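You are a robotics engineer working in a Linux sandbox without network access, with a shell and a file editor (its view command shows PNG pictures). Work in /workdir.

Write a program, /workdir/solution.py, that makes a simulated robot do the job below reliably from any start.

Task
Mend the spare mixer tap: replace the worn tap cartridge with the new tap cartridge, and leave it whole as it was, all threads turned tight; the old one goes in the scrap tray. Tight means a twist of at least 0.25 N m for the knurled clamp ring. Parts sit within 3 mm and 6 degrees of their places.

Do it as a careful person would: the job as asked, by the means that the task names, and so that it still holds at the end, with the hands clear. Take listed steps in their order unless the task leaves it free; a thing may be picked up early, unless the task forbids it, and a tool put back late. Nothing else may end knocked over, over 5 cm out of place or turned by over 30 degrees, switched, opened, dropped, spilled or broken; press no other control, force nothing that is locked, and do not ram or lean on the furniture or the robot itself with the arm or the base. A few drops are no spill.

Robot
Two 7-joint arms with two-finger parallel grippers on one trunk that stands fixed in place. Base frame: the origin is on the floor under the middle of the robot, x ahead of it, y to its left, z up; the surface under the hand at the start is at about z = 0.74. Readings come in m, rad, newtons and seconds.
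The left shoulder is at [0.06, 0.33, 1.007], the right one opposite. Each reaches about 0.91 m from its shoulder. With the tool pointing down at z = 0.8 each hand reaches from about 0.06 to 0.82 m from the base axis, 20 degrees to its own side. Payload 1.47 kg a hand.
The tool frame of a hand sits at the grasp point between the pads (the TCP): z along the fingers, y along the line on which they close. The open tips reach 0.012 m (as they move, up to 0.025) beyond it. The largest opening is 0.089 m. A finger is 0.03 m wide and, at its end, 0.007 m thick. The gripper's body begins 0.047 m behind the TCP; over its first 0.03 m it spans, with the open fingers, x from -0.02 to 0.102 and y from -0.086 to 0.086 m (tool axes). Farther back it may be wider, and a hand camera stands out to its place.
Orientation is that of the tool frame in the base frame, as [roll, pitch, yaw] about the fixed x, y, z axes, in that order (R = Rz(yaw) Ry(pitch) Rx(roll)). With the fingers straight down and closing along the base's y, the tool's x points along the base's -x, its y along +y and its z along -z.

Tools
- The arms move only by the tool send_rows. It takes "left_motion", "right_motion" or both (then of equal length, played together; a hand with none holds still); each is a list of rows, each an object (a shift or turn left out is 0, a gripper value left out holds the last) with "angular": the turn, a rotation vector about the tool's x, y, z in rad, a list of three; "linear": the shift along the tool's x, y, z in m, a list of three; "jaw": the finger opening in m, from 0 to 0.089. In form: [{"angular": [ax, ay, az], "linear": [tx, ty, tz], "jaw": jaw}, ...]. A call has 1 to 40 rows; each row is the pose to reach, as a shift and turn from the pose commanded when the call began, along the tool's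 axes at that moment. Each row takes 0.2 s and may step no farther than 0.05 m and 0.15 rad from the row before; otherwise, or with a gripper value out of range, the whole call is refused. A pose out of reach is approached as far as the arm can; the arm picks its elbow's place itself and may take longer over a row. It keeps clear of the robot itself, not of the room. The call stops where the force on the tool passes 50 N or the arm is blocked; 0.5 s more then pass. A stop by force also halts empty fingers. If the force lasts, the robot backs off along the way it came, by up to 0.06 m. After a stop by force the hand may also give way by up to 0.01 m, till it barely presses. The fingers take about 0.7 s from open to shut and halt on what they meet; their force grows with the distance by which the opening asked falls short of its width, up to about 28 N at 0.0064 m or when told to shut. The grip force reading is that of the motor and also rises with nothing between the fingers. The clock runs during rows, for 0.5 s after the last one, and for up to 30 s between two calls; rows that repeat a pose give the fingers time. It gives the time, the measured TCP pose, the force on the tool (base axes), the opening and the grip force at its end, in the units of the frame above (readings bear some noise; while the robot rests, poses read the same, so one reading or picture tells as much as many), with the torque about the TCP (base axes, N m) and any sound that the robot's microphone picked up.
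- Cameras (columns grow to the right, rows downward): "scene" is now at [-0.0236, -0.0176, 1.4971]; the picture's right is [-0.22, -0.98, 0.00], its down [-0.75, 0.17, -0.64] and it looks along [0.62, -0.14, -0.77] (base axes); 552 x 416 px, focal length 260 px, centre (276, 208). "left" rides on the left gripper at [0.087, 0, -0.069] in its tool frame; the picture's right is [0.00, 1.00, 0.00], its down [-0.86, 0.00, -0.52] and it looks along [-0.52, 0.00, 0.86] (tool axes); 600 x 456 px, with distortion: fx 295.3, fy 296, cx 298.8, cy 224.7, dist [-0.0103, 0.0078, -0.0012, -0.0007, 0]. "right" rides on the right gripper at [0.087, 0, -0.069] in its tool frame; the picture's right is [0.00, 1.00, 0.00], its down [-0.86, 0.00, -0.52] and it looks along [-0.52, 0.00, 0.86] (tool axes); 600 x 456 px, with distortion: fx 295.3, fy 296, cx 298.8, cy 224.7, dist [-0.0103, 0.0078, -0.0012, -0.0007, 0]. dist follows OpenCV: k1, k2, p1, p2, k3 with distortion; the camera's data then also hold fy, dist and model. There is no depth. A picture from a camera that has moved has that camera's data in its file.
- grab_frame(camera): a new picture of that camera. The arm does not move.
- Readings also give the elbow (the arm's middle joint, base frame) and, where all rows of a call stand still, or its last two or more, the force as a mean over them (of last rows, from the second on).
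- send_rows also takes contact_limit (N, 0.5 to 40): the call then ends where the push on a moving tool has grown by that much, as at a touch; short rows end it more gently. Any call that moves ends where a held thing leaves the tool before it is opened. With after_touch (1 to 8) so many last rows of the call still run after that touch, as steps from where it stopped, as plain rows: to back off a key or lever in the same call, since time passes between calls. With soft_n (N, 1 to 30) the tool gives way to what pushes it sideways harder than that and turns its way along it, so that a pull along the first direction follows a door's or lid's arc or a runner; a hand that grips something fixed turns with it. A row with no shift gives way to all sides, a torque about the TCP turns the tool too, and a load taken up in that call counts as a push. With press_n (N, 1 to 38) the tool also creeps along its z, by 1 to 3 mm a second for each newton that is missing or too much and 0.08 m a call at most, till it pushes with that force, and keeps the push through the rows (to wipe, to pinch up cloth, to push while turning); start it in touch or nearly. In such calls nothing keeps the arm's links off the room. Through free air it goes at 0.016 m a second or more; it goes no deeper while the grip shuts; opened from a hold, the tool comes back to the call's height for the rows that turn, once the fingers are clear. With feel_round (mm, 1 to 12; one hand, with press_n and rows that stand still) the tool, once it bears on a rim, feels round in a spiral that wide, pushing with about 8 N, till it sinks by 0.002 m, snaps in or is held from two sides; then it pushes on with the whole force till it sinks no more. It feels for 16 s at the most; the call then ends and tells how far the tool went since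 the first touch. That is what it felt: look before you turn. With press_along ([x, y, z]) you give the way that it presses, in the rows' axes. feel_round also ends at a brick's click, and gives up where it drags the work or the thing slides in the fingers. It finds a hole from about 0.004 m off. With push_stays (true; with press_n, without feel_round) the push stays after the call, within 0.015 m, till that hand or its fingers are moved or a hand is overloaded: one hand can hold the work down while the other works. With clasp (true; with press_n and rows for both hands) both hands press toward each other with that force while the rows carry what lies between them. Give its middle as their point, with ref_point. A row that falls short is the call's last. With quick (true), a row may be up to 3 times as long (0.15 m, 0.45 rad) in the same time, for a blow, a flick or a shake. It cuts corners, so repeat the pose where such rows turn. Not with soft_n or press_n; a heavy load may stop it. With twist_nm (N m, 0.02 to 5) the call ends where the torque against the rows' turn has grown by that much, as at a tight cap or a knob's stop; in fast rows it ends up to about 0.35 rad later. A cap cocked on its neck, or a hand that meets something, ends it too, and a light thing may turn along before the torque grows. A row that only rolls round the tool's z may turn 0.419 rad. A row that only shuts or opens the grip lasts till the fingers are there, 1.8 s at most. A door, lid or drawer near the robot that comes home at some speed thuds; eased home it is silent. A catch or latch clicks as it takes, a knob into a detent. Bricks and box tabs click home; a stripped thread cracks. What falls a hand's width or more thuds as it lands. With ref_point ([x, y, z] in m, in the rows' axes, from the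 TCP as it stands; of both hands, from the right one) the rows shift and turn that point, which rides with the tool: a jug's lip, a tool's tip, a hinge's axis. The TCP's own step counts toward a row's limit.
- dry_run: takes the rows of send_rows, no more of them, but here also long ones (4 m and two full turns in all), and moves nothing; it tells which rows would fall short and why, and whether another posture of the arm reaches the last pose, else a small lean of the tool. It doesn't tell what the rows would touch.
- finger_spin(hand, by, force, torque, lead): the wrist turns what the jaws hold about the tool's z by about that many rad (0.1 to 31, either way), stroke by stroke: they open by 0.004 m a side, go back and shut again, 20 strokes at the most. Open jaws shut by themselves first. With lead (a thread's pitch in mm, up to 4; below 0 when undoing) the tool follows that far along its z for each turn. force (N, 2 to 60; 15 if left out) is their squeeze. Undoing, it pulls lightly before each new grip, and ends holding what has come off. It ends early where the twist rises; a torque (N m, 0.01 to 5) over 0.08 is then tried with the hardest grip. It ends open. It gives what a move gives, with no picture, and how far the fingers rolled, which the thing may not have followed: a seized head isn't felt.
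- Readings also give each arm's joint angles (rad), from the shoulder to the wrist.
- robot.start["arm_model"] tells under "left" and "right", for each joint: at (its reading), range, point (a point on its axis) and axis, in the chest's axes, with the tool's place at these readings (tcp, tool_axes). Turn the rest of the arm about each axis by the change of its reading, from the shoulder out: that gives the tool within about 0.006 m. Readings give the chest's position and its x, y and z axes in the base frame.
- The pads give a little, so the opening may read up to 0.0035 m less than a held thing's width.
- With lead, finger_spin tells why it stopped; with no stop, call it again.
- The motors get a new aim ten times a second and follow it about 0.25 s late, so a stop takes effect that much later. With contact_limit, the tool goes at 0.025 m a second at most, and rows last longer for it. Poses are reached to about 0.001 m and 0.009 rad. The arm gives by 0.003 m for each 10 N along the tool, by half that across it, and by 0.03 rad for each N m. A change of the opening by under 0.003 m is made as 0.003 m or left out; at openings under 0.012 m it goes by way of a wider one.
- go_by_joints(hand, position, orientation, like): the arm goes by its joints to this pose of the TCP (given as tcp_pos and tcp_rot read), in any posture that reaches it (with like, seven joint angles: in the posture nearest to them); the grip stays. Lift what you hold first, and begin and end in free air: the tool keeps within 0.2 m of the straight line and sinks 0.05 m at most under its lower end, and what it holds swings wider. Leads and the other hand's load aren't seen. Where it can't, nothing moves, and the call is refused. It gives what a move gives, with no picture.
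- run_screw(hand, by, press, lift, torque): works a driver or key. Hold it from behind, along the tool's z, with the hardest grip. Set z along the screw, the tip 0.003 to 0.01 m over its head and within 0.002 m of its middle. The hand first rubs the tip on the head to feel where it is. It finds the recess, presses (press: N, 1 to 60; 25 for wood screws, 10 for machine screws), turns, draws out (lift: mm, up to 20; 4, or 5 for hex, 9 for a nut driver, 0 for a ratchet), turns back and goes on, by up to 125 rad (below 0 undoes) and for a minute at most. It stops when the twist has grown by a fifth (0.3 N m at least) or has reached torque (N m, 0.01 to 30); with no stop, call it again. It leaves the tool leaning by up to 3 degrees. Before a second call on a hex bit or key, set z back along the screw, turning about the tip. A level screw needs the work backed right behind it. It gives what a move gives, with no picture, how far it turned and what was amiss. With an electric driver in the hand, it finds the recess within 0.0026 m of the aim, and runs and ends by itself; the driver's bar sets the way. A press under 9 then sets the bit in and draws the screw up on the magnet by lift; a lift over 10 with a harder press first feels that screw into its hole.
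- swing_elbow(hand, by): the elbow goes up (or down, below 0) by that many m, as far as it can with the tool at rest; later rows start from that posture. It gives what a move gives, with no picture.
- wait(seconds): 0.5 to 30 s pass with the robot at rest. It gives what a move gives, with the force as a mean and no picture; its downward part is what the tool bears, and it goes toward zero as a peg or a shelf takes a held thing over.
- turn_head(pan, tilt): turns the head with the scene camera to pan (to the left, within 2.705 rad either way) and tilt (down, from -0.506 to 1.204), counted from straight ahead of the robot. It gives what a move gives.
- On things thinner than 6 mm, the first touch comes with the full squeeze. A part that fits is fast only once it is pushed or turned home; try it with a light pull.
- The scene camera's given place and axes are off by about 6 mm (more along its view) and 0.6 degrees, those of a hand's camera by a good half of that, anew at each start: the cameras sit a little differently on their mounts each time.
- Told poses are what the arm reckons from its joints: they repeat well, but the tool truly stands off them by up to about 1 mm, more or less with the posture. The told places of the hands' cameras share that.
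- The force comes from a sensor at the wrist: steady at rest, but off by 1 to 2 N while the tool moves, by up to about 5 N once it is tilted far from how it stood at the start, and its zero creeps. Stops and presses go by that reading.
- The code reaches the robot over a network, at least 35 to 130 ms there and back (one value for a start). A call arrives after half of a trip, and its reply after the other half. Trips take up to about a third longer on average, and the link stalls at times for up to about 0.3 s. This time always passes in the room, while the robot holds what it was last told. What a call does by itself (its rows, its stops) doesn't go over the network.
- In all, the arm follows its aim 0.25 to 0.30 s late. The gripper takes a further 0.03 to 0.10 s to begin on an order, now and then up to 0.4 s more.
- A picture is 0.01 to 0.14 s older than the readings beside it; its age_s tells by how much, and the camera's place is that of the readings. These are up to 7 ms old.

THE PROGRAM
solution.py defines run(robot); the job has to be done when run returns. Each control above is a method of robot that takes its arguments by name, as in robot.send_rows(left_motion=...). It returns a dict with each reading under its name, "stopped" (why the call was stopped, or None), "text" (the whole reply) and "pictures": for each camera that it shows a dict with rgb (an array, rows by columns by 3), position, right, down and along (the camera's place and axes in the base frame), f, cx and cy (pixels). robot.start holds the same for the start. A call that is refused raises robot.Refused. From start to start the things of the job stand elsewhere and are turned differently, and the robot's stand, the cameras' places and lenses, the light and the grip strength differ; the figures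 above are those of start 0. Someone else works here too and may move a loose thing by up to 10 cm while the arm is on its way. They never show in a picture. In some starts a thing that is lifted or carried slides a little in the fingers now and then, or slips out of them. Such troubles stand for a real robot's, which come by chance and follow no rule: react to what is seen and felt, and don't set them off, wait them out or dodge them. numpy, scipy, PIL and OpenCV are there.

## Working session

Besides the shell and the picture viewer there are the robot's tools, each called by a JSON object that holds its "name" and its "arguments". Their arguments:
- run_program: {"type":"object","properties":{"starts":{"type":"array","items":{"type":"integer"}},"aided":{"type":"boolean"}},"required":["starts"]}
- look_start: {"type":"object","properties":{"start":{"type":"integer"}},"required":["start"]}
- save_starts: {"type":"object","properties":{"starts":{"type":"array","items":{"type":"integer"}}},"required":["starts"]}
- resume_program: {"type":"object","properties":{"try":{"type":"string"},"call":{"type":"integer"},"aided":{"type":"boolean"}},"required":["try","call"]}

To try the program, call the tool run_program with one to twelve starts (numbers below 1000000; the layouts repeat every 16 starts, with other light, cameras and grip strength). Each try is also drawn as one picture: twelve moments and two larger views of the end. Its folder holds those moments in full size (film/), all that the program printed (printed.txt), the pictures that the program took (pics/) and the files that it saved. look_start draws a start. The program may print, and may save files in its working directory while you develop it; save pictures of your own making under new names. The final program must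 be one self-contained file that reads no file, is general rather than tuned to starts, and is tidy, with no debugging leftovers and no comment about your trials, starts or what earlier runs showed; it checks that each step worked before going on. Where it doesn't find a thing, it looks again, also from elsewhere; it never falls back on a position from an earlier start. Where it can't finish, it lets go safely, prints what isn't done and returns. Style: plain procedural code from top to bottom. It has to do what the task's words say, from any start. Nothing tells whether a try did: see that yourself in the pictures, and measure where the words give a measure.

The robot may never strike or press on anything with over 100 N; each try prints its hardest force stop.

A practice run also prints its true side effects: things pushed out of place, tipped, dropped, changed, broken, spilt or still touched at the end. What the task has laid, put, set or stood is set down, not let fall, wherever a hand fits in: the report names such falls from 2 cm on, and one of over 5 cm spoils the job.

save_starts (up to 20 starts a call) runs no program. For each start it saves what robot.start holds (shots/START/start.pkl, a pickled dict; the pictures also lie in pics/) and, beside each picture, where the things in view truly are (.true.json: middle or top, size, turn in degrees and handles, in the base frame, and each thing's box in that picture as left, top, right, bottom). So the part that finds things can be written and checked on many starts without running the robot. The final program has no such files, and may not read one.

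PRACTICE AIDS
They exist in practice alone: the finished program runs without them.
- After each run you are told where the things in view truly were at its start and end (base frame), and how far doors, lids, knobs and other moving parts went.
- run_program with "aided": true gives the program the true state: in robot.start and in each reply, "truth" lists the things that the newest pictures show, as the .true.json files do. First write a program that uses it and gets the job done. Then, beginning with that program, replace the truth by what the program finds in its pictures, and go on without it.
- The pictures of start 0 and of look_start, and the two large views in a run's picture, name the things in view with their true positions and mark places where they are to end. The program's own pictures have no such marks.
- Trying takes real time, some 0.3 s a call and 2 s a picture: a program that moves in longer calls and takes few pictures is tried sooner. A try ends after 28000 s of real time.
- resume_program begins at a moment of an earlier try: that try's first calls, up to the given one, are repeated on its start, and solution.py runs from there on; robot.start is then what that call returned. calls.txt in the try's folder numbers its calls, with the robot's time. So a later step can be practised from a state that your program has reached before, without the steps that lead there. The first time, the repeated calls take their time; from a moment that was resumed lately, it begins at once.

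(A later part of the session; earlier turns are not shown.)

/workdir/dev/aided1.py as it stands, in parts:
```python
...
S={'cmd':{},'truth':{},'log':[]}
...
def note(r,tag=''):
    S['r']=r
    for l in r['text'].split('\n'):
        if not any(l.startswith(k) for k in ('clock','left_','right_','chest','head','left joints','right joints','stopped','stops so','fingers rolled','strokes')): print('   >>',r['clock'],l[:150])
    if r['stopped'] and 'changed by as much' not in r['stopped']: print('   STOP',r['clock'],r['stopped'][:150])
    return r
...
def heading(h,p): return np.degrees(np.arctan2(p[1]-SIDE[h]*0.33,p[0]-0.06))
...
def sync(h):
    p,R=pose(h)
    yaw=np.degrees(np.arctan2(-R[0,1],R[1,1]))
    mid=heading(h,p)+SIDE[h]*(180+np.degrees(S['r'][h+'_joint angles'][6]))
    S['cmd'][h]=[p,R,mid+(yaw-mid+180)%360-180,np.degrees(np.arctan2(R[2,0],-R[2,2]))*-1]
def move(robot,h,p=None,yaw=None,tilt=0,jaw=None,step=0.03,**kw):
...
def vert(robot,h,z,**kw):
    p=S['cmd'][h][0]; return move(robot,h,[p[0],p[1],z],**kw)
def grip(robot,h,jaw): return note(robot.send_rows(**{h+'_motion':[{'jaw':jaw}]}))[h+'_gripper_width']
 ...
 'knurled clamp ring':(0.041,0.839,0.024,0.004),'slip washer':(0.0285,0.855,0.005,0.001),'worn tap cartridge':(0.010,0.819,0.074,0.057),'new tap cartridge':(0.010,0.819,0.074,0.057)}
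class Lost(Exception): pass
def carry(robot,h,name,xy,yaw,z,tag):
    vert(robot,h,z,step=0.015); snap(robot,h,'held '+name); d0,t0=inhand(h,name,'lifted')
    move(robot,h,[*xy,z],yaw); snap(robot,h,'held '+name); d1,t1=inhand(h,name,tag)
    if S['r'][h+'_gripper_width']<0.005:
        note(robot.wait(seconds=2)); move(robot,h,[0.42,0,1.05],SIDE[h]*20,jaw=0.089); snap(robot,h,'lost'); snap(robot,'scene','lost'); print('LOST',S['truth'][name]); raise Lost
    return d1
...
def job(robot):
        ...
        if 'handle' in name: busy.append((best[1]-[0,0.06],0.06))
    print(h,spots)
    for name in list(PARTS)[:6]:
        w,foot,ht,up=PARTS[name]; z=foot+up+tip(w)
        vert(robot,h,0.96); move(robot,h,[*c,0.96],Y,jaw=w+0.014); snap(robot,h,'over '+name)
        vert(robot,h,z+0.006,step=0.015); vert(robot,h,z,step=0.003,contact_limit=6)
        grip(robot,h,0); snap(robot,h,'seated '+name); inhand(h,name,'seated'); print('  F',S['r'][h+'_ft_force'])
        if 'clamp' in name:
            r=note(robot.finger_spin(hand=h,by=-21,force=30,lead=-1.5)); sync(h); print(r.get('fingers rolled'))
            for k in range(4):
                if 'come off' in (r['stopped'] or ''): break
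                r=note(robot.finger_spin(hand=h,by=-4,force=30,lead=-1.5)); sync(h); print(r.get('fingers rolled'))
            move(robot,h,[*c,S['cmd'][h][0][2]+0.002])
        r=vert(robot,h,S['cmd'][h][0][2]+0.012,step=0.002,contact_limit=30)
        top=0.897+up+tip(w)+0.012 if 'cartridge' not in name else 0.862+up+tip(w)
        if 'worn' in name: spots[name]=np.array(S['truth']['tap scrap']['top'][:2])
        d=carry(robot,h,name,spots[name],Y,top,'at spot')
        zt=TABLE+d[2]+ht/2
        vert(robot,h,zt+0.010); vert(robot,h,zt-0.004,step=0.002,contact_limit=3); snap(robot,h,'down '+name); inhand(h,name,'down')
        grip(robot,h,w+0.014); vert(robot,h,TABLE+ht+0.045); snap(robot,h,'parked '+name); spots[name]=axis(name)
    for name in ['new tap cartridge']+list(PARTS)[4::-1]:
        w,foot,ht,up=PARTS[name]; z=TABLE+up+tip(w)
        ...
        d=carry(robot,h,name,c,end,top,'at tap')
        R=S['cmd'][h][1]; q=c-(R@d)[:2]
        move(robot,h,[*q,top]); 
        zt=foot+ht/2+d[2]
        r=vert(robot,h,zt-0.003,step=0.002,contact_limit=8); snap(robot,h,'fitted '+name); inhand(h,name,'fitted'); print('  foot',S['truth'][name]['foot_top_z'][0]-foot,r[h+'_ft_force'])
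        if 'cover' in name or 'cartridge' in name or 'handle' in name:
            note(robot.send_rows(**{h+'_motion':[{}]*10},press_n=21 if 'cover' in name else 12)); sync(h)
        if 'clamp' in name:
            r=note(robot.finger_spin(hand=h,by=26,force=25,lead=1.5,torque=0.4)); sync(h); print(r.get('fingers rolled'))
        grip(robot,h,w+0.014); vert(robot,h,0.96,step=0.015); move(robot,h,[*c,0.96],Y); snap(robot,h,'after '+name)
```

{"name": "run_program", "arguments": {"starts": [0,1,2,3,4,6], "aided": true}}

```text
start 0: the program ran to its end; ended at 482 s after 252 calls; force stops 0; side effects: none; picture: runs/013_start0/film.png
truly, at the start (base frame, m): new tap cartridge middle [0.48, 0.002, 0.777], turned 27.0 degrees; tap handle middle [0.65, -0.06, 0.887], turned -90.0 degrees; tap cover middle [0.65, -0.03, 0.854], turned -90.0 degrees; tap scrap top [0.545, -0.205, 0.744], turned -90.0 degrees; scrap tray middle [0.545, -0.205, 0.751], turned -90.0 degrees; valve knob middle [0.53, 0.215, 0.751], turned -90.0 degrees; swivel spout middle [0.522, 0.36, 0.815], turned -90.0 degrees
truly, at the end (base frame, m): new tap cartridge middle [0.649, -0.029, 0.856], turned -90.0 degrees; slip washer middle [0.594, -0.029, 0.742], turned -109.0 degrees; tap handle middle [0.651, -0.06, 0.887], turned -90.0 degrees; knurled clamp ring middle [0.396, -0.05, 0.752], turned 67.0 degrees; tap cover middle [0.65, -0.03, 0.854], turned -90.0 degrees; worn tap cartridge middle [0.465, 0.012, 0.752], turned 60.0 degrees; tap scrap top [0.545, -0.205, 0.744], turned -90.0 degrees; tap leaflet middle [0.871, -0.017, 0.873], turned -77.0 degrees; scrap tray middle [0.545, -0.205, 0.751], turned -90.0 degrees; sediment cartridge middle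 [0.615, 0.215, 0.78], turned -90.0 degrees; valve knob middle [0.53, 0.215, 0.751], turned -90.0 degrees; mineral cartridge middle [0.66, 0.285, 0.78], turned -90.0 degrees; carbon cartridge middle [0.57, 0.285, 0.78], turned -90.0 degrees; swivel spout middle [0.522, 0.36, 0.815], turned -90.0 degrees; housing seal middle [0.545, 0.425, 0.758], turned -90.0 degrees
.4 44.2] yaw 90 tilt 1 w 0.0088 g 27.8
350 fitted new tap cartridge in hand [ 0.7  0.2 44.5] yaw 90 tilt 1 w 0.0088 g 27.9
  foot 0.0 [-1.2, -0.7, 4.0]
367 gripped slip washer in hand [ -0.5   0.3 -11.3] yaw 0 tilt 3 w 0.0301 g 27.7
370 lifted slip washer in hand [  0.    0.3 -10.8] yaw 0 tilt 1 w 0.0295 g 28.1
372 at tap slip washer in hand [ -0.1   0.2 -11.5] yaw 0 tilt 0 w 0.0295 g 28.2
375 fitted slip washer in hand [  0.6   0.2 -11.5] yaw 0 tilt 0 w 0.0295 g 28.3
  foot 0.07400000000000007 [0.2, 0.1, 0.3]
   >> 381.6 heard: thud, thud
392 gripped knurled clamp ring in hand [-1.8 13.7 22.5] yaw 157 tilt 0 w 0.0245 g 21.8
394 lifted knurled clamp ring in hand [ -2.4  13.8 175.4] yaw 157 tilt 0 w 0.0245 g 21.8
397 at tap knurled clamp ring in hand [ -20.4 -254.8  176.7] yaw 157 tilt 0 w 0.0245 g 21.1
   >> 398.0 right hand out of reach, approached as far as the arm can: row 2 (row 2: the arm is stretched; short by 0.013 m and 0.0 rad)
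   >> 399.6 right hand out of reach, approached as far as the arm can: row 5 (row 5: the arm is stretched; short by 0.003 m and 0.0 rad)
400 fitted knurled clamp ring in hand [ -22.8 -296.3  182.8] yaw 157 tilt 0 w 0.0245 g 21.5
  foot -0.09899999999999998 [0.1, -0.3, -0.6]
   STOP 401.7 the jaws are shut, and hold nothing
0.0
   >> 403.5 right hand out of reach, approached as far as the arm can: row 1 (row 1: the arm is stretched; short by 0.008 m and 0.0 rad)
414 gripped heat stop ring in hand [ 0.   0.7 22.4] yaw 0 tilt 0 w 0.0268 g 27.4
417 lifted heat stop ring in hand [ 0.8  0.3 25. ] yaw 0 tilt 0 w 0.0268 g 28.1
418 at tap heat stop ring in hand [-0.1 -0.1 24.6] yaw 0 tilt 0 w 0.0268 g 27.8
424 fitted heat stop ring in hand [-0.2 -0.2 24.6] yaw 0 tilt 0 w 0.0268 g 28.1
  foot -0.0040000000000000036 [0.1, 0.1, -0.3]
436 gripped tap cover in hand [-0.2  0.3 15.7] yaw 0 tilt 0 w 0.0484 g 27.3
439 lifted tap cover in hand [-0.4  0.3 15.7] yaw 0 tilt 0 w 0.0484 g 27.8
441 at tap tap cover in hand [-0.8  0.3 15.1] yaw 0 tilt 0 w 0.0484 g 28.1
450 fitted tap cover in hand [-0.1 -0.2 14.9] yaw 0 tilt 0 w 0.0484 g 27.7
  foot 0.0010000000000000009 [0.0, -0.5, 0.1]
   >> 452.1 heard: snap
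465 gripped tap handle in hand [-1.4 -0.3 11.5] yaw 0 tilt 0 w 0.04 g 28.0
468 lifted tap handle in hand [-0.9  0.3 10.8] yaw 0 tilt 0 w 0.04 g 27.4
471 at tap tap handle in hand [-1.3 -0.7 11.6] yaw 0 tilt 0 w 0.04 g 28.0
476 fitted tap handle in hand [-0.9 -0.5 11.7] yaw 0 tilt 0 w 0.04 g 28.1
  foot 0.0010000000000000009 [-1.0, -0.7, 4.0]

start 1: the program ran to its end; ended at 500 s after 250 calls; force stops 0; side effects: none; picture: runs/013_start1/film.png
truly, at the start (base frame, m): new tap cartridge middle [0.582, 0.121, 0.777], turned -150.0 degrees; tap handle middle [0.7, 0.09, 0.887], turned -90.0 degrees; tap cover middle [0.7, 0.12, 0.854], turned -90.0 degrees; tap scrap top [0.574, 0.224, 0.744], turned 78.0 degrees
truly, at the end (base frame, m): tap handle middle [0.7, 0.089, 0.888], turned -91.0 degrees; tap cover middle [0.7, 0.12, 0.854], turned -90.0 degrees; worn tap cartridge middle [0.573, 0.223, 0.781], turned -90.0 degrees; tap scrap top [0.574, 0.224, 0.744], turned 78.0 degrees; tap leaflet middle [0.92, 0.182, 0.873], turned -83.0 degrees; scrap tray middle [0.574, 0.224, 0.751], turned 78.0 degrees; sediment cartridge middle [0.665, 0.365, 0.78], turned -90.0 degrees; valve knob middle [0.58, 0.365, 0.751], turned -90.0 degrees; mineral cartridge middle [0.71, 0.435, 0.78], turned -90.0 degrees; carbon cartridge middle [0.62, 0.435, 0.78], turned -90.0 degrees; swivel spout middle [0.572, 0.51, 0.815], turned -90.0 degrees
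092 g 27.9
  F [0.0, 0.1, 0.0]
262 lifted worn tap cartridge in hand [ 0.1  0.2 45.9] yaw -180 tilt 0 w 0.0092 g 27.2
265 at spot worn tap cartridge in hand [-0.2 -0.4 45.4] yaw -180 tilt 0 w 0.0092 g 27.8
268 down worn tap cartridge in hand [ 0.4 -0.2 45.7] yaw -180 tilt 0 w 0.0087 g 27.5
278 gripped new tap cartridge in hand [ 0.4  0.  45.2] yaw 90 tilt 0 w 0.0087 g 27.6
281 lifted new tap cartridge in hand [ 1.  -0.1 44.2] yaw 90 tilt 0 w 0.0087 g 28.2
284 at tap new tap cartridge in hand [ 0.8  0.2 44.6] yaw 90 tilt 0 w 0.0087 g 27.9
290 fitted new tap cartridge in hand [ 0.3 -0.5 45.1] yaw 90 tilt 1 w 0.0087 g 27.9
  foot 0.0 [-0.5, -2.5, 3.8]
308 gripped slip washer in hand [ 1.4 -0.1 22.1] yaw 180 tilt 0 w 0.0283 g 28.0
311 lifted slip washer in hand [ 0.9 -0.  22.5] yaw 180 tilt 0 w 0.0283 g 27.6
313 at tap slip washer in hand [ 0.9  0.1 21.6] yaw -180 tilt 0 w 0.0283 g 28.0
320 fitted slip washer in hand [ 1.4 -0.1 22.9] yaw -180 tilt 0 w 0.0283 g 28.0
  foot 0.0 [-0.5, 1.1, 5.5]
334 gripped knurled clamp ring in hand [ 0.2  0.1 15.3] yaw -179 tilt 0 w 0.0407 g 27.9
337 lifted knurled clamp ring in hand [-0.  -0.1 15.5] yaw -179 tilt 0 w 0.0407 g 28.0
340 at tap knurled clamp ring in hand [ 0.2  0.  15. ] yaw -179 tilt 0 w 0.0407 g 28.1
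348 fitted knurled clamp ring in hand [-0.   0.1 15.8] yaw -179 tilt 0 w 0.0407 g 27.4
  foot 0.0040000000000000036 [-0.2, -0.1, 0.4]
17.453
428 gripped heat stop ring in hand [-0.7 -0.  24.4] yaw -180 tilt 0 w 0.0269 g 27.9
431 lifted heat stop ring in hand [-1.  -0.1 24.4] yaw -180 tilt 0 w 0.0269 g 27.5
434 at tap heat stop ring in hand [-0.3 -0.1 25.3] yaw -180 tilt 0 w 0.0269 g 27.6
439 fitted heat stop ring in hand [-0.3  0.1 24.5] yaw -180 tilt 0 w 0.0269 g 28.0
  foot 0.0 [0.0, 0.2, 2.3]
452 gripped tap cover in hand [-0.2  0.1 18.4] yaw -180 tilt 0 w 0.0483 g 28.2
455 lifted tap cover in hand [ 0.5 -0.3 18.4] yaw -180 tilt 0 w 0.0483 g 27.8
457 at tap tap cover in hand [ 0.2 -0.  18.4] yaw -180 tilt 0 w 0.0483 g 28.1
465 fitted tap cover in hand [ 0.1  0.2 18.6] yaw -180 tilt 0 w 0.0483 g 27.6
  foot 0.0010000000000000009 [-1.2, 0.1, 3.6]
   >> 468.1 heard: snap
483 gripped tap handle in hand [ 0.2 -0.3 11.1] yaw 179 tilt 0 w 0.04 g 27.7
486 lifted tap handle in hand [ 0.3 -0.  11. ] yaw 179 tilt 0 w 0.04 g 27.7
488 at tap tap handle in hand [-0.  -0.1 12.1] yaw 179 tilt 0 w 0.04 g 27.3
493 fitted tap handle in hand [ 0.2  0.3 11.3] yaw 179 tilt 0 w 0.04 g 27.9
  foot 0.0010000000000000009 [0.1, 0.3, 3.7]

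start 2: the program ran to its end; ended at 39 s after 30 calls; force stops 0; side effects: none; picture: runs/013_start2/film.png
truly, at the start (base frame, m): new tap cartridge middle [0.467, 0.174, 0.777], turned 94.0 degrees; tap handle middle [0.65, 0.09, 0.887], turned -90.0 degrees; tap cover middle [0.65, 0.12, 0.854], turned -90.0 degrees; tap scrap top [0.555, 0.075, 0.744], turned 8.0 degrees; scrap tray middle [0.555, 0.075, 0.751], turned 8.0 degrees
truly, at the end (base frame, m): new tap cartridge middle [0.467, 0.174, 0.777], turned 94.0 degrees; tap handle middle [0.453, -0.068, 0.753], turned -167.0 degrees; tap cover middle [0.65, 0.12, 0.854], turned -90.0 degrees; worn tap cartridge middle [0.648, 0.12, 0.856], turned -90.0 degrees; tap scrap top [0.554, 0.078, 0.744], turned 8.0 degrees; scrap tray middle [0.554, 0.078, 0.751], turned 8.0 degrees; plate tier middle [0.54, -0.408, 0.761], turned -90.0 degrees
left {'tap handle': array([ 0.54, -0.05]), 'tap cover': array([0.54, 0.26]), 'heat stop ring': array([ 0.47, -0.01]), 'knurled clamp ring': array([0.43, 0.06]), 'slip washer': array([0.46, 0.29])}
29 seated tap handle in hand [ 0.1  0.2 16. ] yaw -180 tilt 2 w 0.04 g 27.3
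  F [0.3, 0.0, 0.1]
   >> 31.9 heard: thud
   STOP 31.9 stopped in row 2 (left hand): the held thing left the tool; the commanded pose is now the measured one
32 lifted tap handle in hand [146.1 108.6 153.1] yaw 104 tilt 29 w 0.0081 g 3.1
34 at spot tap handle in hand [ 11.9  59.2 184.7] yaw 103 tilt 0 w 0.0 g 20.3
LOST {'name': 'tap handle', 'centre': [0.453, -0.068, 0.753], 'size': [0.1, 0.04, 0.026], 'yaw': -167.0, 'tilt': 0, 'foot_top_z': [0.74, 0.766]}

start 3: the program ran to its end; ended at 549 s after 252 calls; force stops 0; side effects: tap worn was dropped, not set down; picture: runs/013_start3/film.png
truly, at the start (base frame, m): new tap cartridge middle [0.371, 0.125, 0.777], turned 147.0 degrees; tap handle middle [0.6, 0.04, 0.887], turned -90.0 degrees; tap cover middle [0.6, 0.07, 0.854], turned -90.0 degrees; tap scrap top [0.495, -0.105, 0.744], turned -90.0 degrees; scrap tray middle [0.495, -0.105, 0.751], turned -90.0 degrees; valve knob middle [0.48, 0.315, 0.751], turned -90.0 degrees; sediment cartridge middle [0.565, 0.315, 0.78], turned -90.0 degrees; carbon cartridge middle [0.52, 0.385, 0.78], turned -90.0 degrees; swivel spout middle [0.472, 0.46, 0.815], turned -90.0 degrees
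truly, at the end (base frame, m): slip washer middle [0.516, 0.128, 0.754], turned -156.0 degrees; tap handle middle [0.6, 0.04, 0.888], turned -92.0 degrees; tap cover middle [0.6, 0.07, 0.854], turned -89.0 degrees; worn tap cartridge middle [0.522, 0.109, 0.752], turned -158.0 degrees; tap scrap top [0.495, -0.105, 0.744], turned -90.0 degrees; tap leaflet middle [0.823, 0.047, 0.873], turned -97.0 degrees; scrap tray middle [0.495, -0.105, 0.751], turned -90.0 degrees; sediment cartridge middle [0.565, 0.315, 0.78], turned -90.0 degrees; valve knob middle [0.48, 0.315, 0.751], turned -90.0 degrees; mineral cartridge middle [0.61, 0.385, 0.78], turned -90.0 degrees; carbon cartridge middle [0.52, 0.385, 0.78], turned -90.0 degrees; plate tier middle [0.49, -0.458, 0.761], turned -90.0 degrees; swivel spout middle [0.472, 0.46, 0.815], turned -90.0 degrees
p cartridge in hand [-0.4 -1.  45.4] yaw -180 tilt 0 w 0.0088 g 28.0
328 at spot worn tap cartridge in hand [ 0.4 -0.2 45.9] yaw -180 tilt 0 w 0.0088 g 28.1
331 down worn tap cartridge in hand [ 0.2 -1.2 46. ] yaw -180 tilt 0 w 0.0088 g 27.6
341 gripped new tap cartridge in hand [ 0.2 -0.4 45.1] yaw 90 tilt 0 w 0.0092 g 27.7
343 lifted new tap cartridge in hand [ 0.2  0.2 45.4] yaw 90 tilt 0 w 0.0092 g 27.8
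347 at tap new tap cartridge in hand [ 1.2 -1.4 45.6] yaw 90 tilt 0 w 0.0092 g 27.7
353 fitted new tap cartridge in hand [ 1.5 -1.6 45.7] yaw 90 tilt 0 w 0.0092 g 27.9
  foot 0.0 [-1.6, 0.9, 4.7]
369 gripped slip washer in hand [-0.1 -1.8 -9.9] yaw -179 tilt 1 w 0.0295 g 27.6
372 lifted slip washer in hand [  0.5  -2.1 -10.1] yaw -179 tilt 2 w 0.0293 g 28.3
374 at tap slip washer in hand [  0.1  -1.2 -10.5] yaw -180 tilt 2 w 0.0293 g 28.2
377 fitted slip washer in hand [  0.4  -1.5 -10.3] yaw -180 tilt 2 w 0.0293 g 27.6
  foot 0.07400000000000007 [0.0, 0.4, 1.3]
   >> 383.6 heard: thud
389 gripped knurled clamp ring in hand [ 0.4 -1.  15.6] yaw -111 tilt 0 w 0.0407 g 28.0
391 lifted knurled clamp ring in hand [ 1.1 -1.4 15.3] yaw -111 tilt 0 w 0.0407 g 28.2
394 at tap knurled clamp ring in hand [ 0.1 -0.2 15.7] yaw -111 tilt 0 w 0.0407 g 28.1
402 fitted knurled clamp ring in hand [ 0.7 -0.6 16.1] yaw -111 tilt 0 w 0.0407 g 27.8
  foot 0.0040000000000000036 [-0.1, 0.0, 0.8]
17.802
483 gripped heat stop ring in hand [-0.4 -0.5 23.8] yaw -180 tilt 0 w 0.0272 g 27.9
486 lifted heat stop ring in hand [-0.7 -1.4 23.2] yaw -180 tilt 0 w 0.0272 g 27.5
488 at tap heat stop ring in hand [-1.4 -0.8 23.8] yaw -180 tilt 0 w 0.0272 g 28.0
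494 fitted heat stop ring in hand [-1.5 -1.  24.1] yaw -180 tilt 0 w 0.0272 g 27.9
  foot 0.0 [-1.4, 1.1, 5.8]
505 gripped tap cover in hand [-0.5  0.1 17. ] yaw -179 tilt 0 w 0.0484 g 27.3
508 lifted tap cover in hand [ 0.6 -0.7 16.5] yaw -179 tilt 0 w 0.0484 g 27.9
510 at tap tap cover in hand [-0.4 -0.2 17.1] yaw -179 tilt 0 w 0.0484 g 27.5
518 fitted tap cover in hand [-0.4 -0.2 17.6] yaw -179 tilt 0 w 0.0484 g 27.7
  foot 0.0010000000000000009 [-2.6, 2.1, 7.2]
   >> 520.8 heard: snap
533 gripped tap handle in hand [ 0.2 -0.7 12.3] yaw 178 tilt 0 w 0.04 g 28.2
536 lifted tap handle in hand [ 0.  -0.7 12.2] yaw 178 tilt 0 w 0.04 g 27.9
537 at tap tap handle in hand [ 0.  -0.9 12.4] yaw 178 tilt 0 w 0.04 g 28.0
542 fitted tap handle in hand [-0.2 -0.3 12.6] yaw 178 tilt 0 w 0.04 g 28.5
  foot 0.0010000000000000009 [0.1, 0.5, 1.5]

start 4: the program ran to its end; ended at 589 s after 252 calls; force stops 0; side effects: none; picture: runs/013_start4/film.png
truly, at the start (base frame, m): new tap cartridge middle [0.372, 0.021, 0.777], turned -44.0 degrees; tap handle middle [0.6, -0.11, 0.887], turned -90.0 degrees; tap cover middle [0.6, -0.08, 0.854], turned -90.0 degrees; tap scrap top [0.496, -0.042, 0.744], turned -54.0 degrees; swivel spout middle [0.472, 0.31, 0.815], turned -90.0 degrees; carbon cartridge middle [0.52, 0.235, 0.78], turned -90.0 degrees; valve knob middle [0.48, 0.165, 0.751], turned -90.0 degrees; sediment cartridge middle [0.565, 0.165, 0.78], turned -90.0 degrees; scrap tray middle [0.496, -0.042, 0.751], turned -54.0 degrees; mineral cartridge middle [0.61, 0.235, 0.78], turned -90.0 degrees; housing seal middle [0.495, 0.375, 0.758], turned -90.0 degrees
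truly, at the end (base frame, m): new tap cartridge middle [0.599, -0.08, 0.856], turned -90.0 degrees; slip washer middle [0.523, -0.122, 0.742], turned -173.0 degrees; tap handle middle [0.6, -0.11, 0.887], turned -91.0 degrees; tap cover middle [0.6, -0.08, 0.854], turned -89.0 degrees; worn tap cartridge middle [0.395, -0.039, 0.752], turned -104.0 degrees; tap scrap top [0.495, -0.041, 0.744], turned -54.0 degrees; scrap tray middle [0.495, -0.041, 0.751], turned -54.0 degrees; tap leaflet middle [0.795, -0.135, 0.873], turned -83.0 degrees; sediment cartridge middle [0.565, 0.165, 0.78], turned -90.0 degrees; valve knob middle [0.48, 0.165, 0.751], turned -90.0 degrees; mineral cartridge middle [0.61, 0.235, 0.78], turned -90.0 degrees; swivel spout middle [0.472, 0.31, 0.815], turned -90.0 degrees; carbon cartridge middle [0.52, 0.235, 0.78], turned -90.0 degrees; housing seal middle [0.495, 0.375, 0.758], turned -90.0 degrees; housing seal middle [0.495, 0.46, 0.758], turned -90.0 degrees; seal board middle [0.495, 0.46, 0.752], turned -90.0 degrees
tap cartridge in hand [ 0.4  0.3 45.1] yaw 0 tilt 0 w 0.0092 g 27.3
353 at spot worn tap cartridge in hand [ 0.9 -0.7 45.1] yaw 0 tilt 0 w 0.0092 g 28.1
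356 down worn tap cartridge in hand [ 0.4  0.5 44.8] yaw 0 tilt 0 w 0.0092 g 28.4
367 gripped new tap cartridge in hand [-0.8 -0.6 44.7] yaw 0 tilt 0 w 0.0089 g 27.7
369 lifted new tap cartridge in hand [-0.2 -0.5 44.7] yaw 0 tilt 0 w 0.0089 g 28.2
372 at tap new tap cartridge in hand [-0.9 -0.7 45. ] yaw 0 tilt 0 w 0.0089 g 27.7
378 fitted new tap cartridge in hand [-0.  -0.4 44.8] yaw 0 tilt 0 w 0.0089 g 27.6
  foot 0.0 [-1.7, -0.9, 4.8]
392 gripped slip washer in hand [ -3.6   0.1 -11.2] yaw 0 tilt 0 w 0.0289 g 28.0
395 lifted slip washer in hand [ -3.5   0.1 -10.8] yaw 0 tilt 0 w 0.0289 g 28.2
396 at tap slip washer in hand [ -3.5  -0.  -11.1] yaw 0 tilt 1 w 0.0289 g 27.5
400 fitted slip washer in hand [ -3.6   0.2 -11.4] yaw 0 tilt 1 w 0.0289 g 27.4
  foot 0.07400000000000007 [0.3, 0.0, 0.3]
   >> 406.0 heard: thud
412 gripped knurled clamp ring in hand [-0.2  0.1 15.7] yaw -13 tilt 0 w 0.0416 g 28.2
415 lifted knurled clamp ring in hand [-0.3 -0.2 15.9] yaw -13 tilt 0 w 0.0416 g 27.6
417 at tap knurled clamp ring in hand [-0.  -0.2 16.2] yaw -13 tilt 0 w 0.0416 g 27.4
425 fitted knurled clamp ring in hand [-0.2 -0.2 16. ] yaw -13 tilt 0 w 0.0416 g 27.7
  foot 0.0040000000000000036 [0.1, 0.4, 0.0]
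   STOP 499.3 the twist at the wrist rose to the torque asked for
18.867
517 gripped heat stop ring in hand [-0.8  0.  23. ] yaw 0 tilt 0 w 0.0267 g 27.9
520 lifted heat stop ring in hand [-1.   0.1 23. ] yaw 0 tilt 0 w 0.0267 g 28.0
522 at tap heat stop ring in hand [-0.5  0.  22.8] yaw 0 tilt 0 w 0.0267 g 28.6
528 fitted heat stop ring in hand [-0.3 -0.6 23. ] yaw 0 tilt 0 w 0.0267 g 28.0
  foot 0.0 [-1.4, -0.6, 4.7]
542 gripped tap cover in hand [-0.9 -0.4 17.6] yaw 3 tilt 0 w 0.0489 g 27.7
545 lifted tap cover in hand [-1.5 -0.1 18. ] yaw 3 tilt 0 w 0.0489 g 27.4
547 at tap tap cover in hand [-1.5 -0.8 17.8] yaw 3 tilt 0 w 0.0489 g 27.2
556 fitted tap cover in hand [-1.7  0.4 17.7] yaw 3 tilt 0 w 0.0489 g 27.5
  foot 0.0010000000000000009 [-2.5, -1.6, 6.2]
   >> 558.5 heard: snap
572 gripped tap handle in hand [ 0.9  0.2 11.5] yaw -1 tilt 0 w 0.04 g 27.9
575 lifted tap handle in hand [ 0.8 -0.3 12. ] yaw -1 tilt 0 w 0.04 g 27.2
577 at tap tap handle in hand [ 0.8  0.  11.5] yaw -1 tilt 0 w 0.04 g 27.4
582 fitted tap handle in hand [ 0.4 -0.8 11.4] yaw -1 tilt 1 w 0.04 g 27.5
  foot 0.0 [-0.8, -0.3, 5.1]

start 6: the program ran to its end; ended at 593 s after 252 calls; force stops 0; side effects: tap worn was dropped, not set down; picture: runs/013_start6/film.png
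truly, at the start (base frame, m): new tap cartridge middle [0.415, -0.058, 0.777], turned 104.0 degrees; tap handle middle [0.6, 0.04, 0.887], turned -90.0 degrees; tap cover middle [0.6, 0.07, 0.854], turned -90.0 degrees; tap scrap top [0.495, -0.105, 0.744], turned -90.0 degrees; sediment cartridge middle [0.565, 0.315, 0.78], turned -90.0 degrees; valve knob middle [0.48, 0.315, 0.751], turned -90.0 degrees; carbon cartridge middle [0.52, 0.385, 0.78], turned -90.0 degrees; scrap tray middle [0.495, -0.105, 0.751], turned -90.0 degrees; swivel spout middle [0.472, 0.46, 0.815], turned -90.0 degrees; mineral cartridge middle [0.61, 0.385, 0.78], turned -90.0 degrees
truly, at the end (base frame, m): slip washer middle [0.452, -0.01, 0.742], turned 78.0 degrees; tap handle middle [0.598, 0.04, 0.888], turned -95.0 degrees; tap cover middle [0.6, 0.07, 0.854], turned -90.0 degrees; worn tap cartridge middle [0.504, 0.048, 0.752], turned -17.0 degrees; tap scrap top [0.495, -0.105, 0.744], turned -90.0 degrees; tap leaflet middle [0.818, 0.149, 0.873], turned -95.0 degrees; scrap tray middle [0.495, -0.105, 0.751], turned -90.0 degrees; sediment cartridge middle [0.565, 0.315, 0.78], turned -90.0 degrees; valve knob middle [0.48, 0.315, 0.751], turned -90.0 degrees; mineral cartridge middle [0.61, 0.385, 0.78], turned -90.0 degrees; carbon cartridge middle [0.52, 0.385, 0.78], turned -90.0 degrees; plate tier middle [0.49, -0.458, 0.761], turned -90.0 degrees; swivel spout middle [0.472, 0.46, 0.815], turned -90.0 degrees
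 in hand [-0.8 -0.  45.2] yaw -180 tilt 0 w 0.0089 g 28.2
365 at spot worn tap cartridge in hand [-0.9  0.8 45.1] yaw -180 tilt 0 w 0.0089 g 27.8
368 down worn tap cartridge in hand [-0.8  0.9 45.2] yaw 180 tilt 0 w 0.0089 g 27.9
380 gripped new tap cartridge in hand [-0.5 -1.  45. ] yaw 90 tilt 0 w 0.0089 g 27.7
382 lifted new tap cartridge in hand [-0.6 -0.2 45.1] yaw 90 tilt 0 w 0.0089 g 28.0
387 at tap new tap cartridge in hand [-1.3  1.  45. ] yaw 90 tilt 1 w 0.0089 g 27.7
393 fitted new tap cartridge in hand [-2.   1.4 45.4] yaw 90 tilt 0 w 0.0089 g 27.7
  foot 0.0 [-0.6, 0.8, 4.4]
410 gripped slip washer in hand [ -1.6   1.1 -10.5] yaw -179 tilt 2 w 0.0293 g 28.0
413 lifted slip washer in hand [ -2.    0.2 -10.9] yaw -179 tilt 2 w 0.0293 g 28.4
415 at tap slip washer in hand [ -1.7  -0.3 -10.1] yaw -179 tilt 2 w 0.0293 g 27.9
418 fitted slip washer in hand [ -1.6   0.2 -10.6] yaw -179 tilt 2 w 0.0293 g 27.7
  foot 0.07400000000000007 [-0.3, 0.6, 0.6]
   >> 424.4 heard: thud
430 gripped knurled clamp ring in hand [ 2.3  0.9 17.2] yaw -110 tilt 0 w 0.0413 g 28.2
433 lifted knurled clamp ring in hand [ 2.8  0.2 16.7] yaw -110 tilt 0 w 0.0413 g 27.5
436 at tap knurled clamp ring in hand [ 2.6  0.  18.2] yaw -110 tilt 0 w 0.0413 g 27.7
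444 fitted knurled clamp ring in hand [ 3.   0.4 17.6] yaw -110 tilt 0 w 0.0413 g 27.8
  foot 0.0040000000000000036 [0.0, 0.1, 0.0]
17.802
525 gripped heat stop ring in hand [ 0.4  0.2 23. ] yaw -180 tilt 0 w 0.0268 g 27.7
528 lifted heat stop ring in hand [ 0.3 -0.3 22.9] yaw -180 tilt 0 w 0.0268 g 28.0
530 at tap heat stop ring in hand [ 0.5  0.5 23.2] yaw -180 tilt 0 w 0.0268 g 27.7
536 fitted heat stop ring in hand [ 0.3  0.7 23.5] yaw -180 tilt 0 w 0.0268 g 28.0
  foot 0.0 [-0.9, 1.2, 5.6]
548 gripped tap cover in hand [ 0.3  0.4 16.9] yaw -180 tilt 0 w 0.0484 g 27.8
551 lifted tap cover in hand [ 0.5  0.1 20.5] yaw -180 tilt 0 w 0.0484 g 27.9
553 at tap tap cover in hand [ 0.6  0.2 20.5] yaw -180 tilt 0 w 0.0484 g 28.0
561 fitted tap cover in hand [ 0.5  0.7 20.6] yaw -180 tilt 0 w 0.0484 g 27.8
  foot 0.0010000000000000009 [-0.4, 0.6, 0.6]
   >> 564.0 heard: snap
576 gripped tap handle in hand [ 2.3  0.6 11.8] yaw 174 tilt 0 w 0.0396 g 28.2
579 lifted tap handle in hand [ 2.4  0.4 11.3] yaw 174 tilt 0 w 0.0396 g 27.7
580 at tap tap handle in hand [ 2.1  0.1 11.8] yaw 174 tilt 0 w 0.0396 g 27.9
586 fitted tap handle in hand [ 2.4 -0.2 11.9] yaw 174 tilt 0 w 0.0396 g 27.7
  foot 0.0010000000000000009 [-0.7, 0.9, 7.2]
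```

```bash
cd /workdir; ls runs
```

```text
002_start0
003_start0
004_start0
005_start0
006_start0
007_start0
008_start0
009_start0
010_start0
011_start0
012_start0
013_start0
013_start1
013_start2
013_start3
013_start4
013_start6
```

```bash
cd /workdir; for s in 0 1 3 4 6; do echo == $s; grep -A3 "seated slip\|seated knurled" runs/013_start$s/printed.txt | grep -v "^--" | cut -c1-120;  grep "MOVED" runs/013_start$s/printed.txt| cut -c1-250; done; grep -B3 -A3 "31.9" runs/013_start2/calls.txt; grep -h "lifted tap handle\|seated tap handle" runs/013_start*/printed.txt
```

```text
== 0
89 seated knurled clamp ring in hand [ 0.4  0.3 15.5] yaw 0 tilt 0 w 0.0409 g 27.9
  F [1.8, 0.5, -0.2]
-14.312
-3.997
300 seated slip washer in hand [ 0.1 -0.1 24.5] yaw 0 tilt 0 w 0.0412 g 27.5
  F [0.1, -0.1, 0.4]
303 lifted slip washer in hand [-0.8  0.8 77.4] yaw 0 tilt 0 w 0.0412 g 27.6
306 at spot slip washer in hand [ 20.2 270.5  77.9] yaw 0 tilt 0 w 0.0412 g 27.8
== 1
92 seated knurled clamp ring in hand [ 0.9  0.1 15.6] yaw -180 tilt 0 w 0.0407 g 28.0
  F [2.0, -0.3, -0.2]
-13.806
-3.997
237 seated slip washer in hand [ 0.5  0.2 21.7] yaw -180 tilt 0 w 0.0283 g 27.4
  F [-0.4, -0.1, 0.4]
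241 lifted slip washer in hand [ 0.8  0.2 21.5] yaw -180 tilt 0 w 0.0283 g 27.7
244 at spot slip washer in hand [ 0.6  0.4 22.2] yaw -180 tilt 0 w 0.0283 g 27.8
== 3
85 seated knurled clamp ring in hand [ 1.5 -0.5 16. ] yaw -180 tilt 0 w 0.0407 g 27.7
  F [-1.4, 0.4, 2.0]
-13.806
-3.997
303 seated slip washer in hand [ 0.4 -0.7 23.9] yaw -180 tilt 0 w 0.0407 g 27.8
  F [0.1, 0.0, 0.5]
306 lifted slip washer in hand [ 1.1 -0.3 78.1] yaw -180 tilt 0 w 0.0407 g 27.6
308 at spot slip washer in hand [-149.5 -230.1   78. ] yaw -180 tilt 0 w 0.0407 g 28.0
== 4
90 seated knurled clamp ring in hand [ 0.6 -0.1 16.2] yaw 0 tilt 0 w 0.0408 g 27.8
  F [1.5, 0.4, 0.6]
-14.329
-3.997
327 seated slip washer in hand [ 0.7  0.2 23.9] yaw 0 tilt 0 w 0.0416 g 27.7
  F [0.5, -0.3, -0.3]
330 lifted slip washer in hand [ 0.1  0.3 77.9] yaw 0 tilt 0 w 0.0416 g 28.4
332 at spot slip washer in hand [-159.4  110.5   77.9] yaw 0 tilt 0 w 0.0416 g 28.0
== 6
87 seated knurled clamp ring in hand [-0.8  0.3 15.9] yaw -180 tilt 0 w 0.0408 g 28.4
  F [4.2, -0.5, -0.1]
-16.93
-3.979
340 seated slip washer in hand [ 0.3  0.6 23.4] yaw -180 tilt 0 w 0.0413 g 27.8
  F [-0.2, 0.3, 0.0]
344 lifted slip washer in hand [ 0.3 -0.6 77.6] yaw -180 tilt 0 w 0.0413 g 27.9
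346 at spot slip washer in hand [   0.8 -221.2   76.8] yaw -180 tilt 0 w 0.0413 g 28.2
20 28.6 s send_rows
21 28.6 s grab_frame
22 30.6 s send_rows
23 31.9 s send_rows
24 32.0 s grab_frame
25 34.0 s send_rows
26 34.0 s grab_frame
30 seated tap handle in hand [-0.2  0.6 16.6] yaw 0 tilt 2 w 0.04 g 28.3
33 lifted tap handle in hand [-0.2  0.2 16.5] yaw 0 tilt 2 w 0.04 g 27.7
468 lifted tap handle in hand [-0.9  0.3 10.8] yaw 0 tilt 0 w 0.04 g 27.4
31 seated tap handle in hand [-1.5 -0.  17.3] yaw -180 tilt 2 w 0.04 g 28.0
34 lifted tap handle in hand [-1.6  0.6 16.9] yaw -180 tilt 2 w 0.04 g 27.7
486 lifted tap handle in hand [ 0.3 -0.  11. ] yaw 179 tilt 0 w 0.04 g 27.7
29 seated tap handle in hand [ 0.1  0.2 16. ] yaw -180 tilt 2 w 0.04 g 27.3
32 lifted tap handle in hand [146.1 108.6 153.1] yaw 104 tilt 29 w 0.0081 g 3.1
28 seated tap handle in hand [-0.6 -0.8 16.4] yaw -180 tilt 2 w 0.04 g 28.0
31 lifted tap handle in hand [ 0.2 -1.3 16.4] yaw -180 tilt 2 w 0.04 g 27.8
536 lifted tap handle in hand [ 0.  -0.7 12.2] yaw 178 tilt 0 w 0.04 g 27.9
30 seated tap handle in hand [ 0.5 -0.4 16.4] yaw 0 tilt 2 w 0.04 g 28.1
33 lifted tap handle in hand [ 0.3 -0.6 16. ] yaw 0 tilt 2 w 0.04 g 27.7
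575 lifted tap handle in hand [ 0.8 -0.3 12. ] yaw -1 tilt 0 w 0.04 g 27.2
28 seated tap handle in hand [-0.  -0.1 16.5] yaw -180 tilt 2 w 0.04 g 28.2
31 lifted tap handle in hand [-0.5  0.6 15.9] yaw -180 tilt 2 w 0.04 g 28.1
579 lifted tap handle in hand [ 2.4  0.4 11.3] yaw 174 tilt 0 w 0.0396 g 27.7
```

View /workdir/runs/013_start2/film.png

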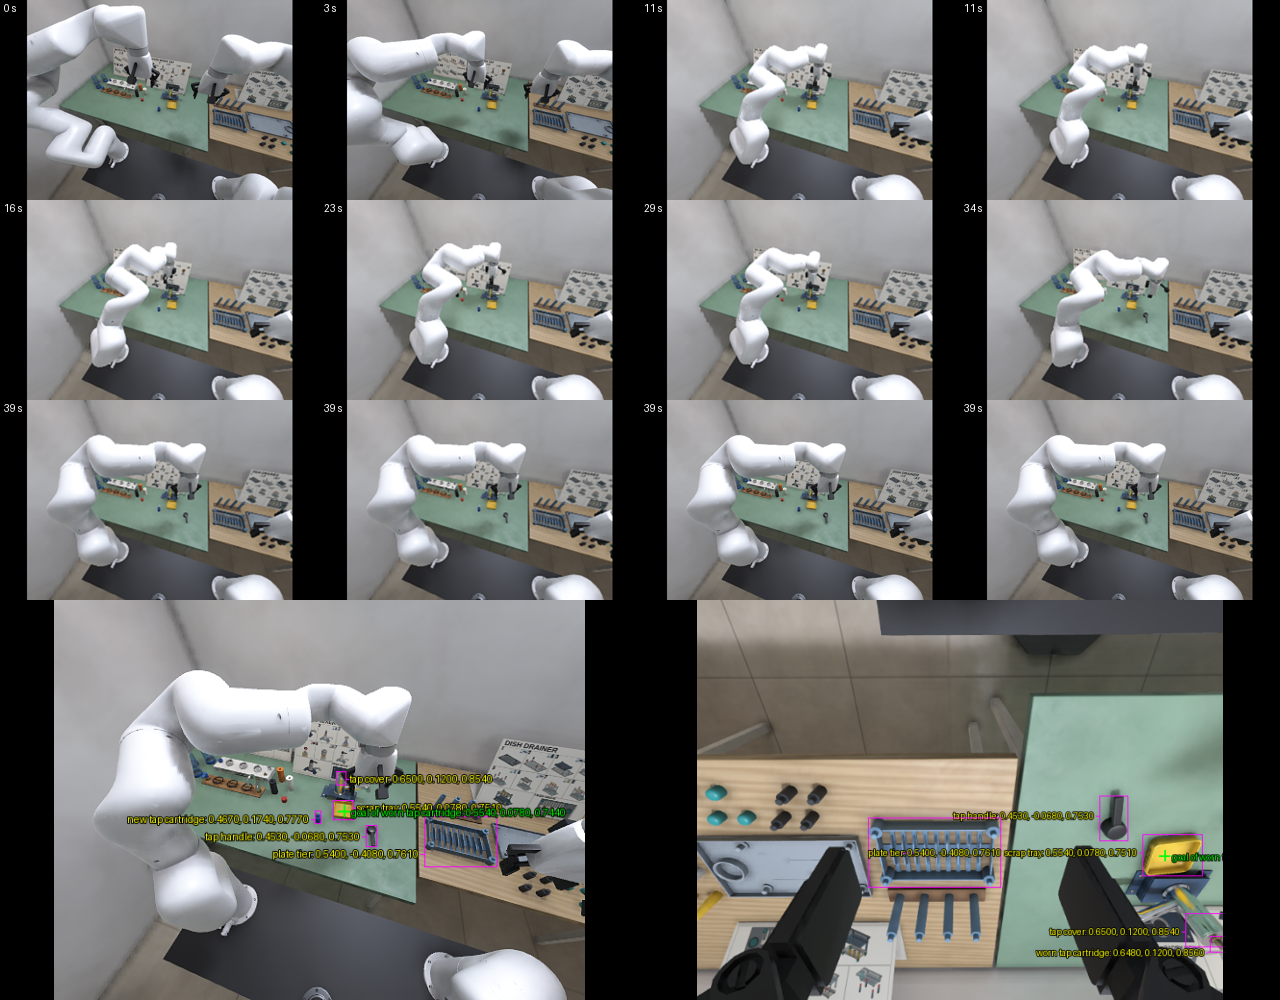

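```bash
cd /workdir; python3 - <<'E'
s=open('dev/aided1.py').read()
a=s.index("            r=note(robot.finger_spin(hand=h,by=-21"); b=s.index("        r=vert(robot,h,S['cmd'][h][0][2]+0.012")
s=s[:a]+"""            r=note(robot.finger_spin(hand=h,by=-1,force=60,lead=-1.5)); sync(h); rolled=1
            for k in range(8):
                a=heading(h,c)+s*320; b=heading(h,c)+s*40
                a,b=min(a,b),max(a,b)
                zz=z+min(rolled/6.283*0.0015,0.0045)
                grip(robot,h,0.055); move(robot,h,[*c,zz],a); grip(robot,h,0)
                rolled+=np.radians(b-a); move(robot,h,[*c,z+min(rolled/6.283*0.0015,0.0045)],b)
                r=vert(robot,h,S['cmd'][h][0][2]+0.004,step=0.001,contact_limit=6) if rolled>12 else None
                print('rolled',rolled,S['r'][h+'_ft_force'],S['r'][h+'_moment'],r and r['stopped'] is None)
                if r and not r['stopped']: break
"""+s[b:]
s=s.replace("""            r=note(robot.finger_spin(hand=h,by=26,force=25,lead=1.5,torque=0.4)); sync(h); print(r.get('fingers rolled'))
""","""            zz=S['cmd'][h][0][2]
            for k in range(8):
                r=note(robot.finger_spin(hand=h,by=26,force=25,lead=1.5,torque=0.4)); sync(h); print(r.get('fingers rolled'),r['stopped'])
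                if r['stopped']: break
""")
s=s.replace("class Lost","""import builtins
def print(*a):
    with open('log.txt','a') as f: builtins.print(*a,file=f)
    if any(k in str(a[0]) for k in ('LOST','MOVED')): builtins.print(S['r']['clock'],*a)
class Lost""")
s=s.replace("print('LOST',S['truth'][name])","print('LOST',tag,S['truth'][name])")
open('dev/aided1.py','w').write(s)
E
cp dev/aided1.py solution.py
```

```text
(no output)
```

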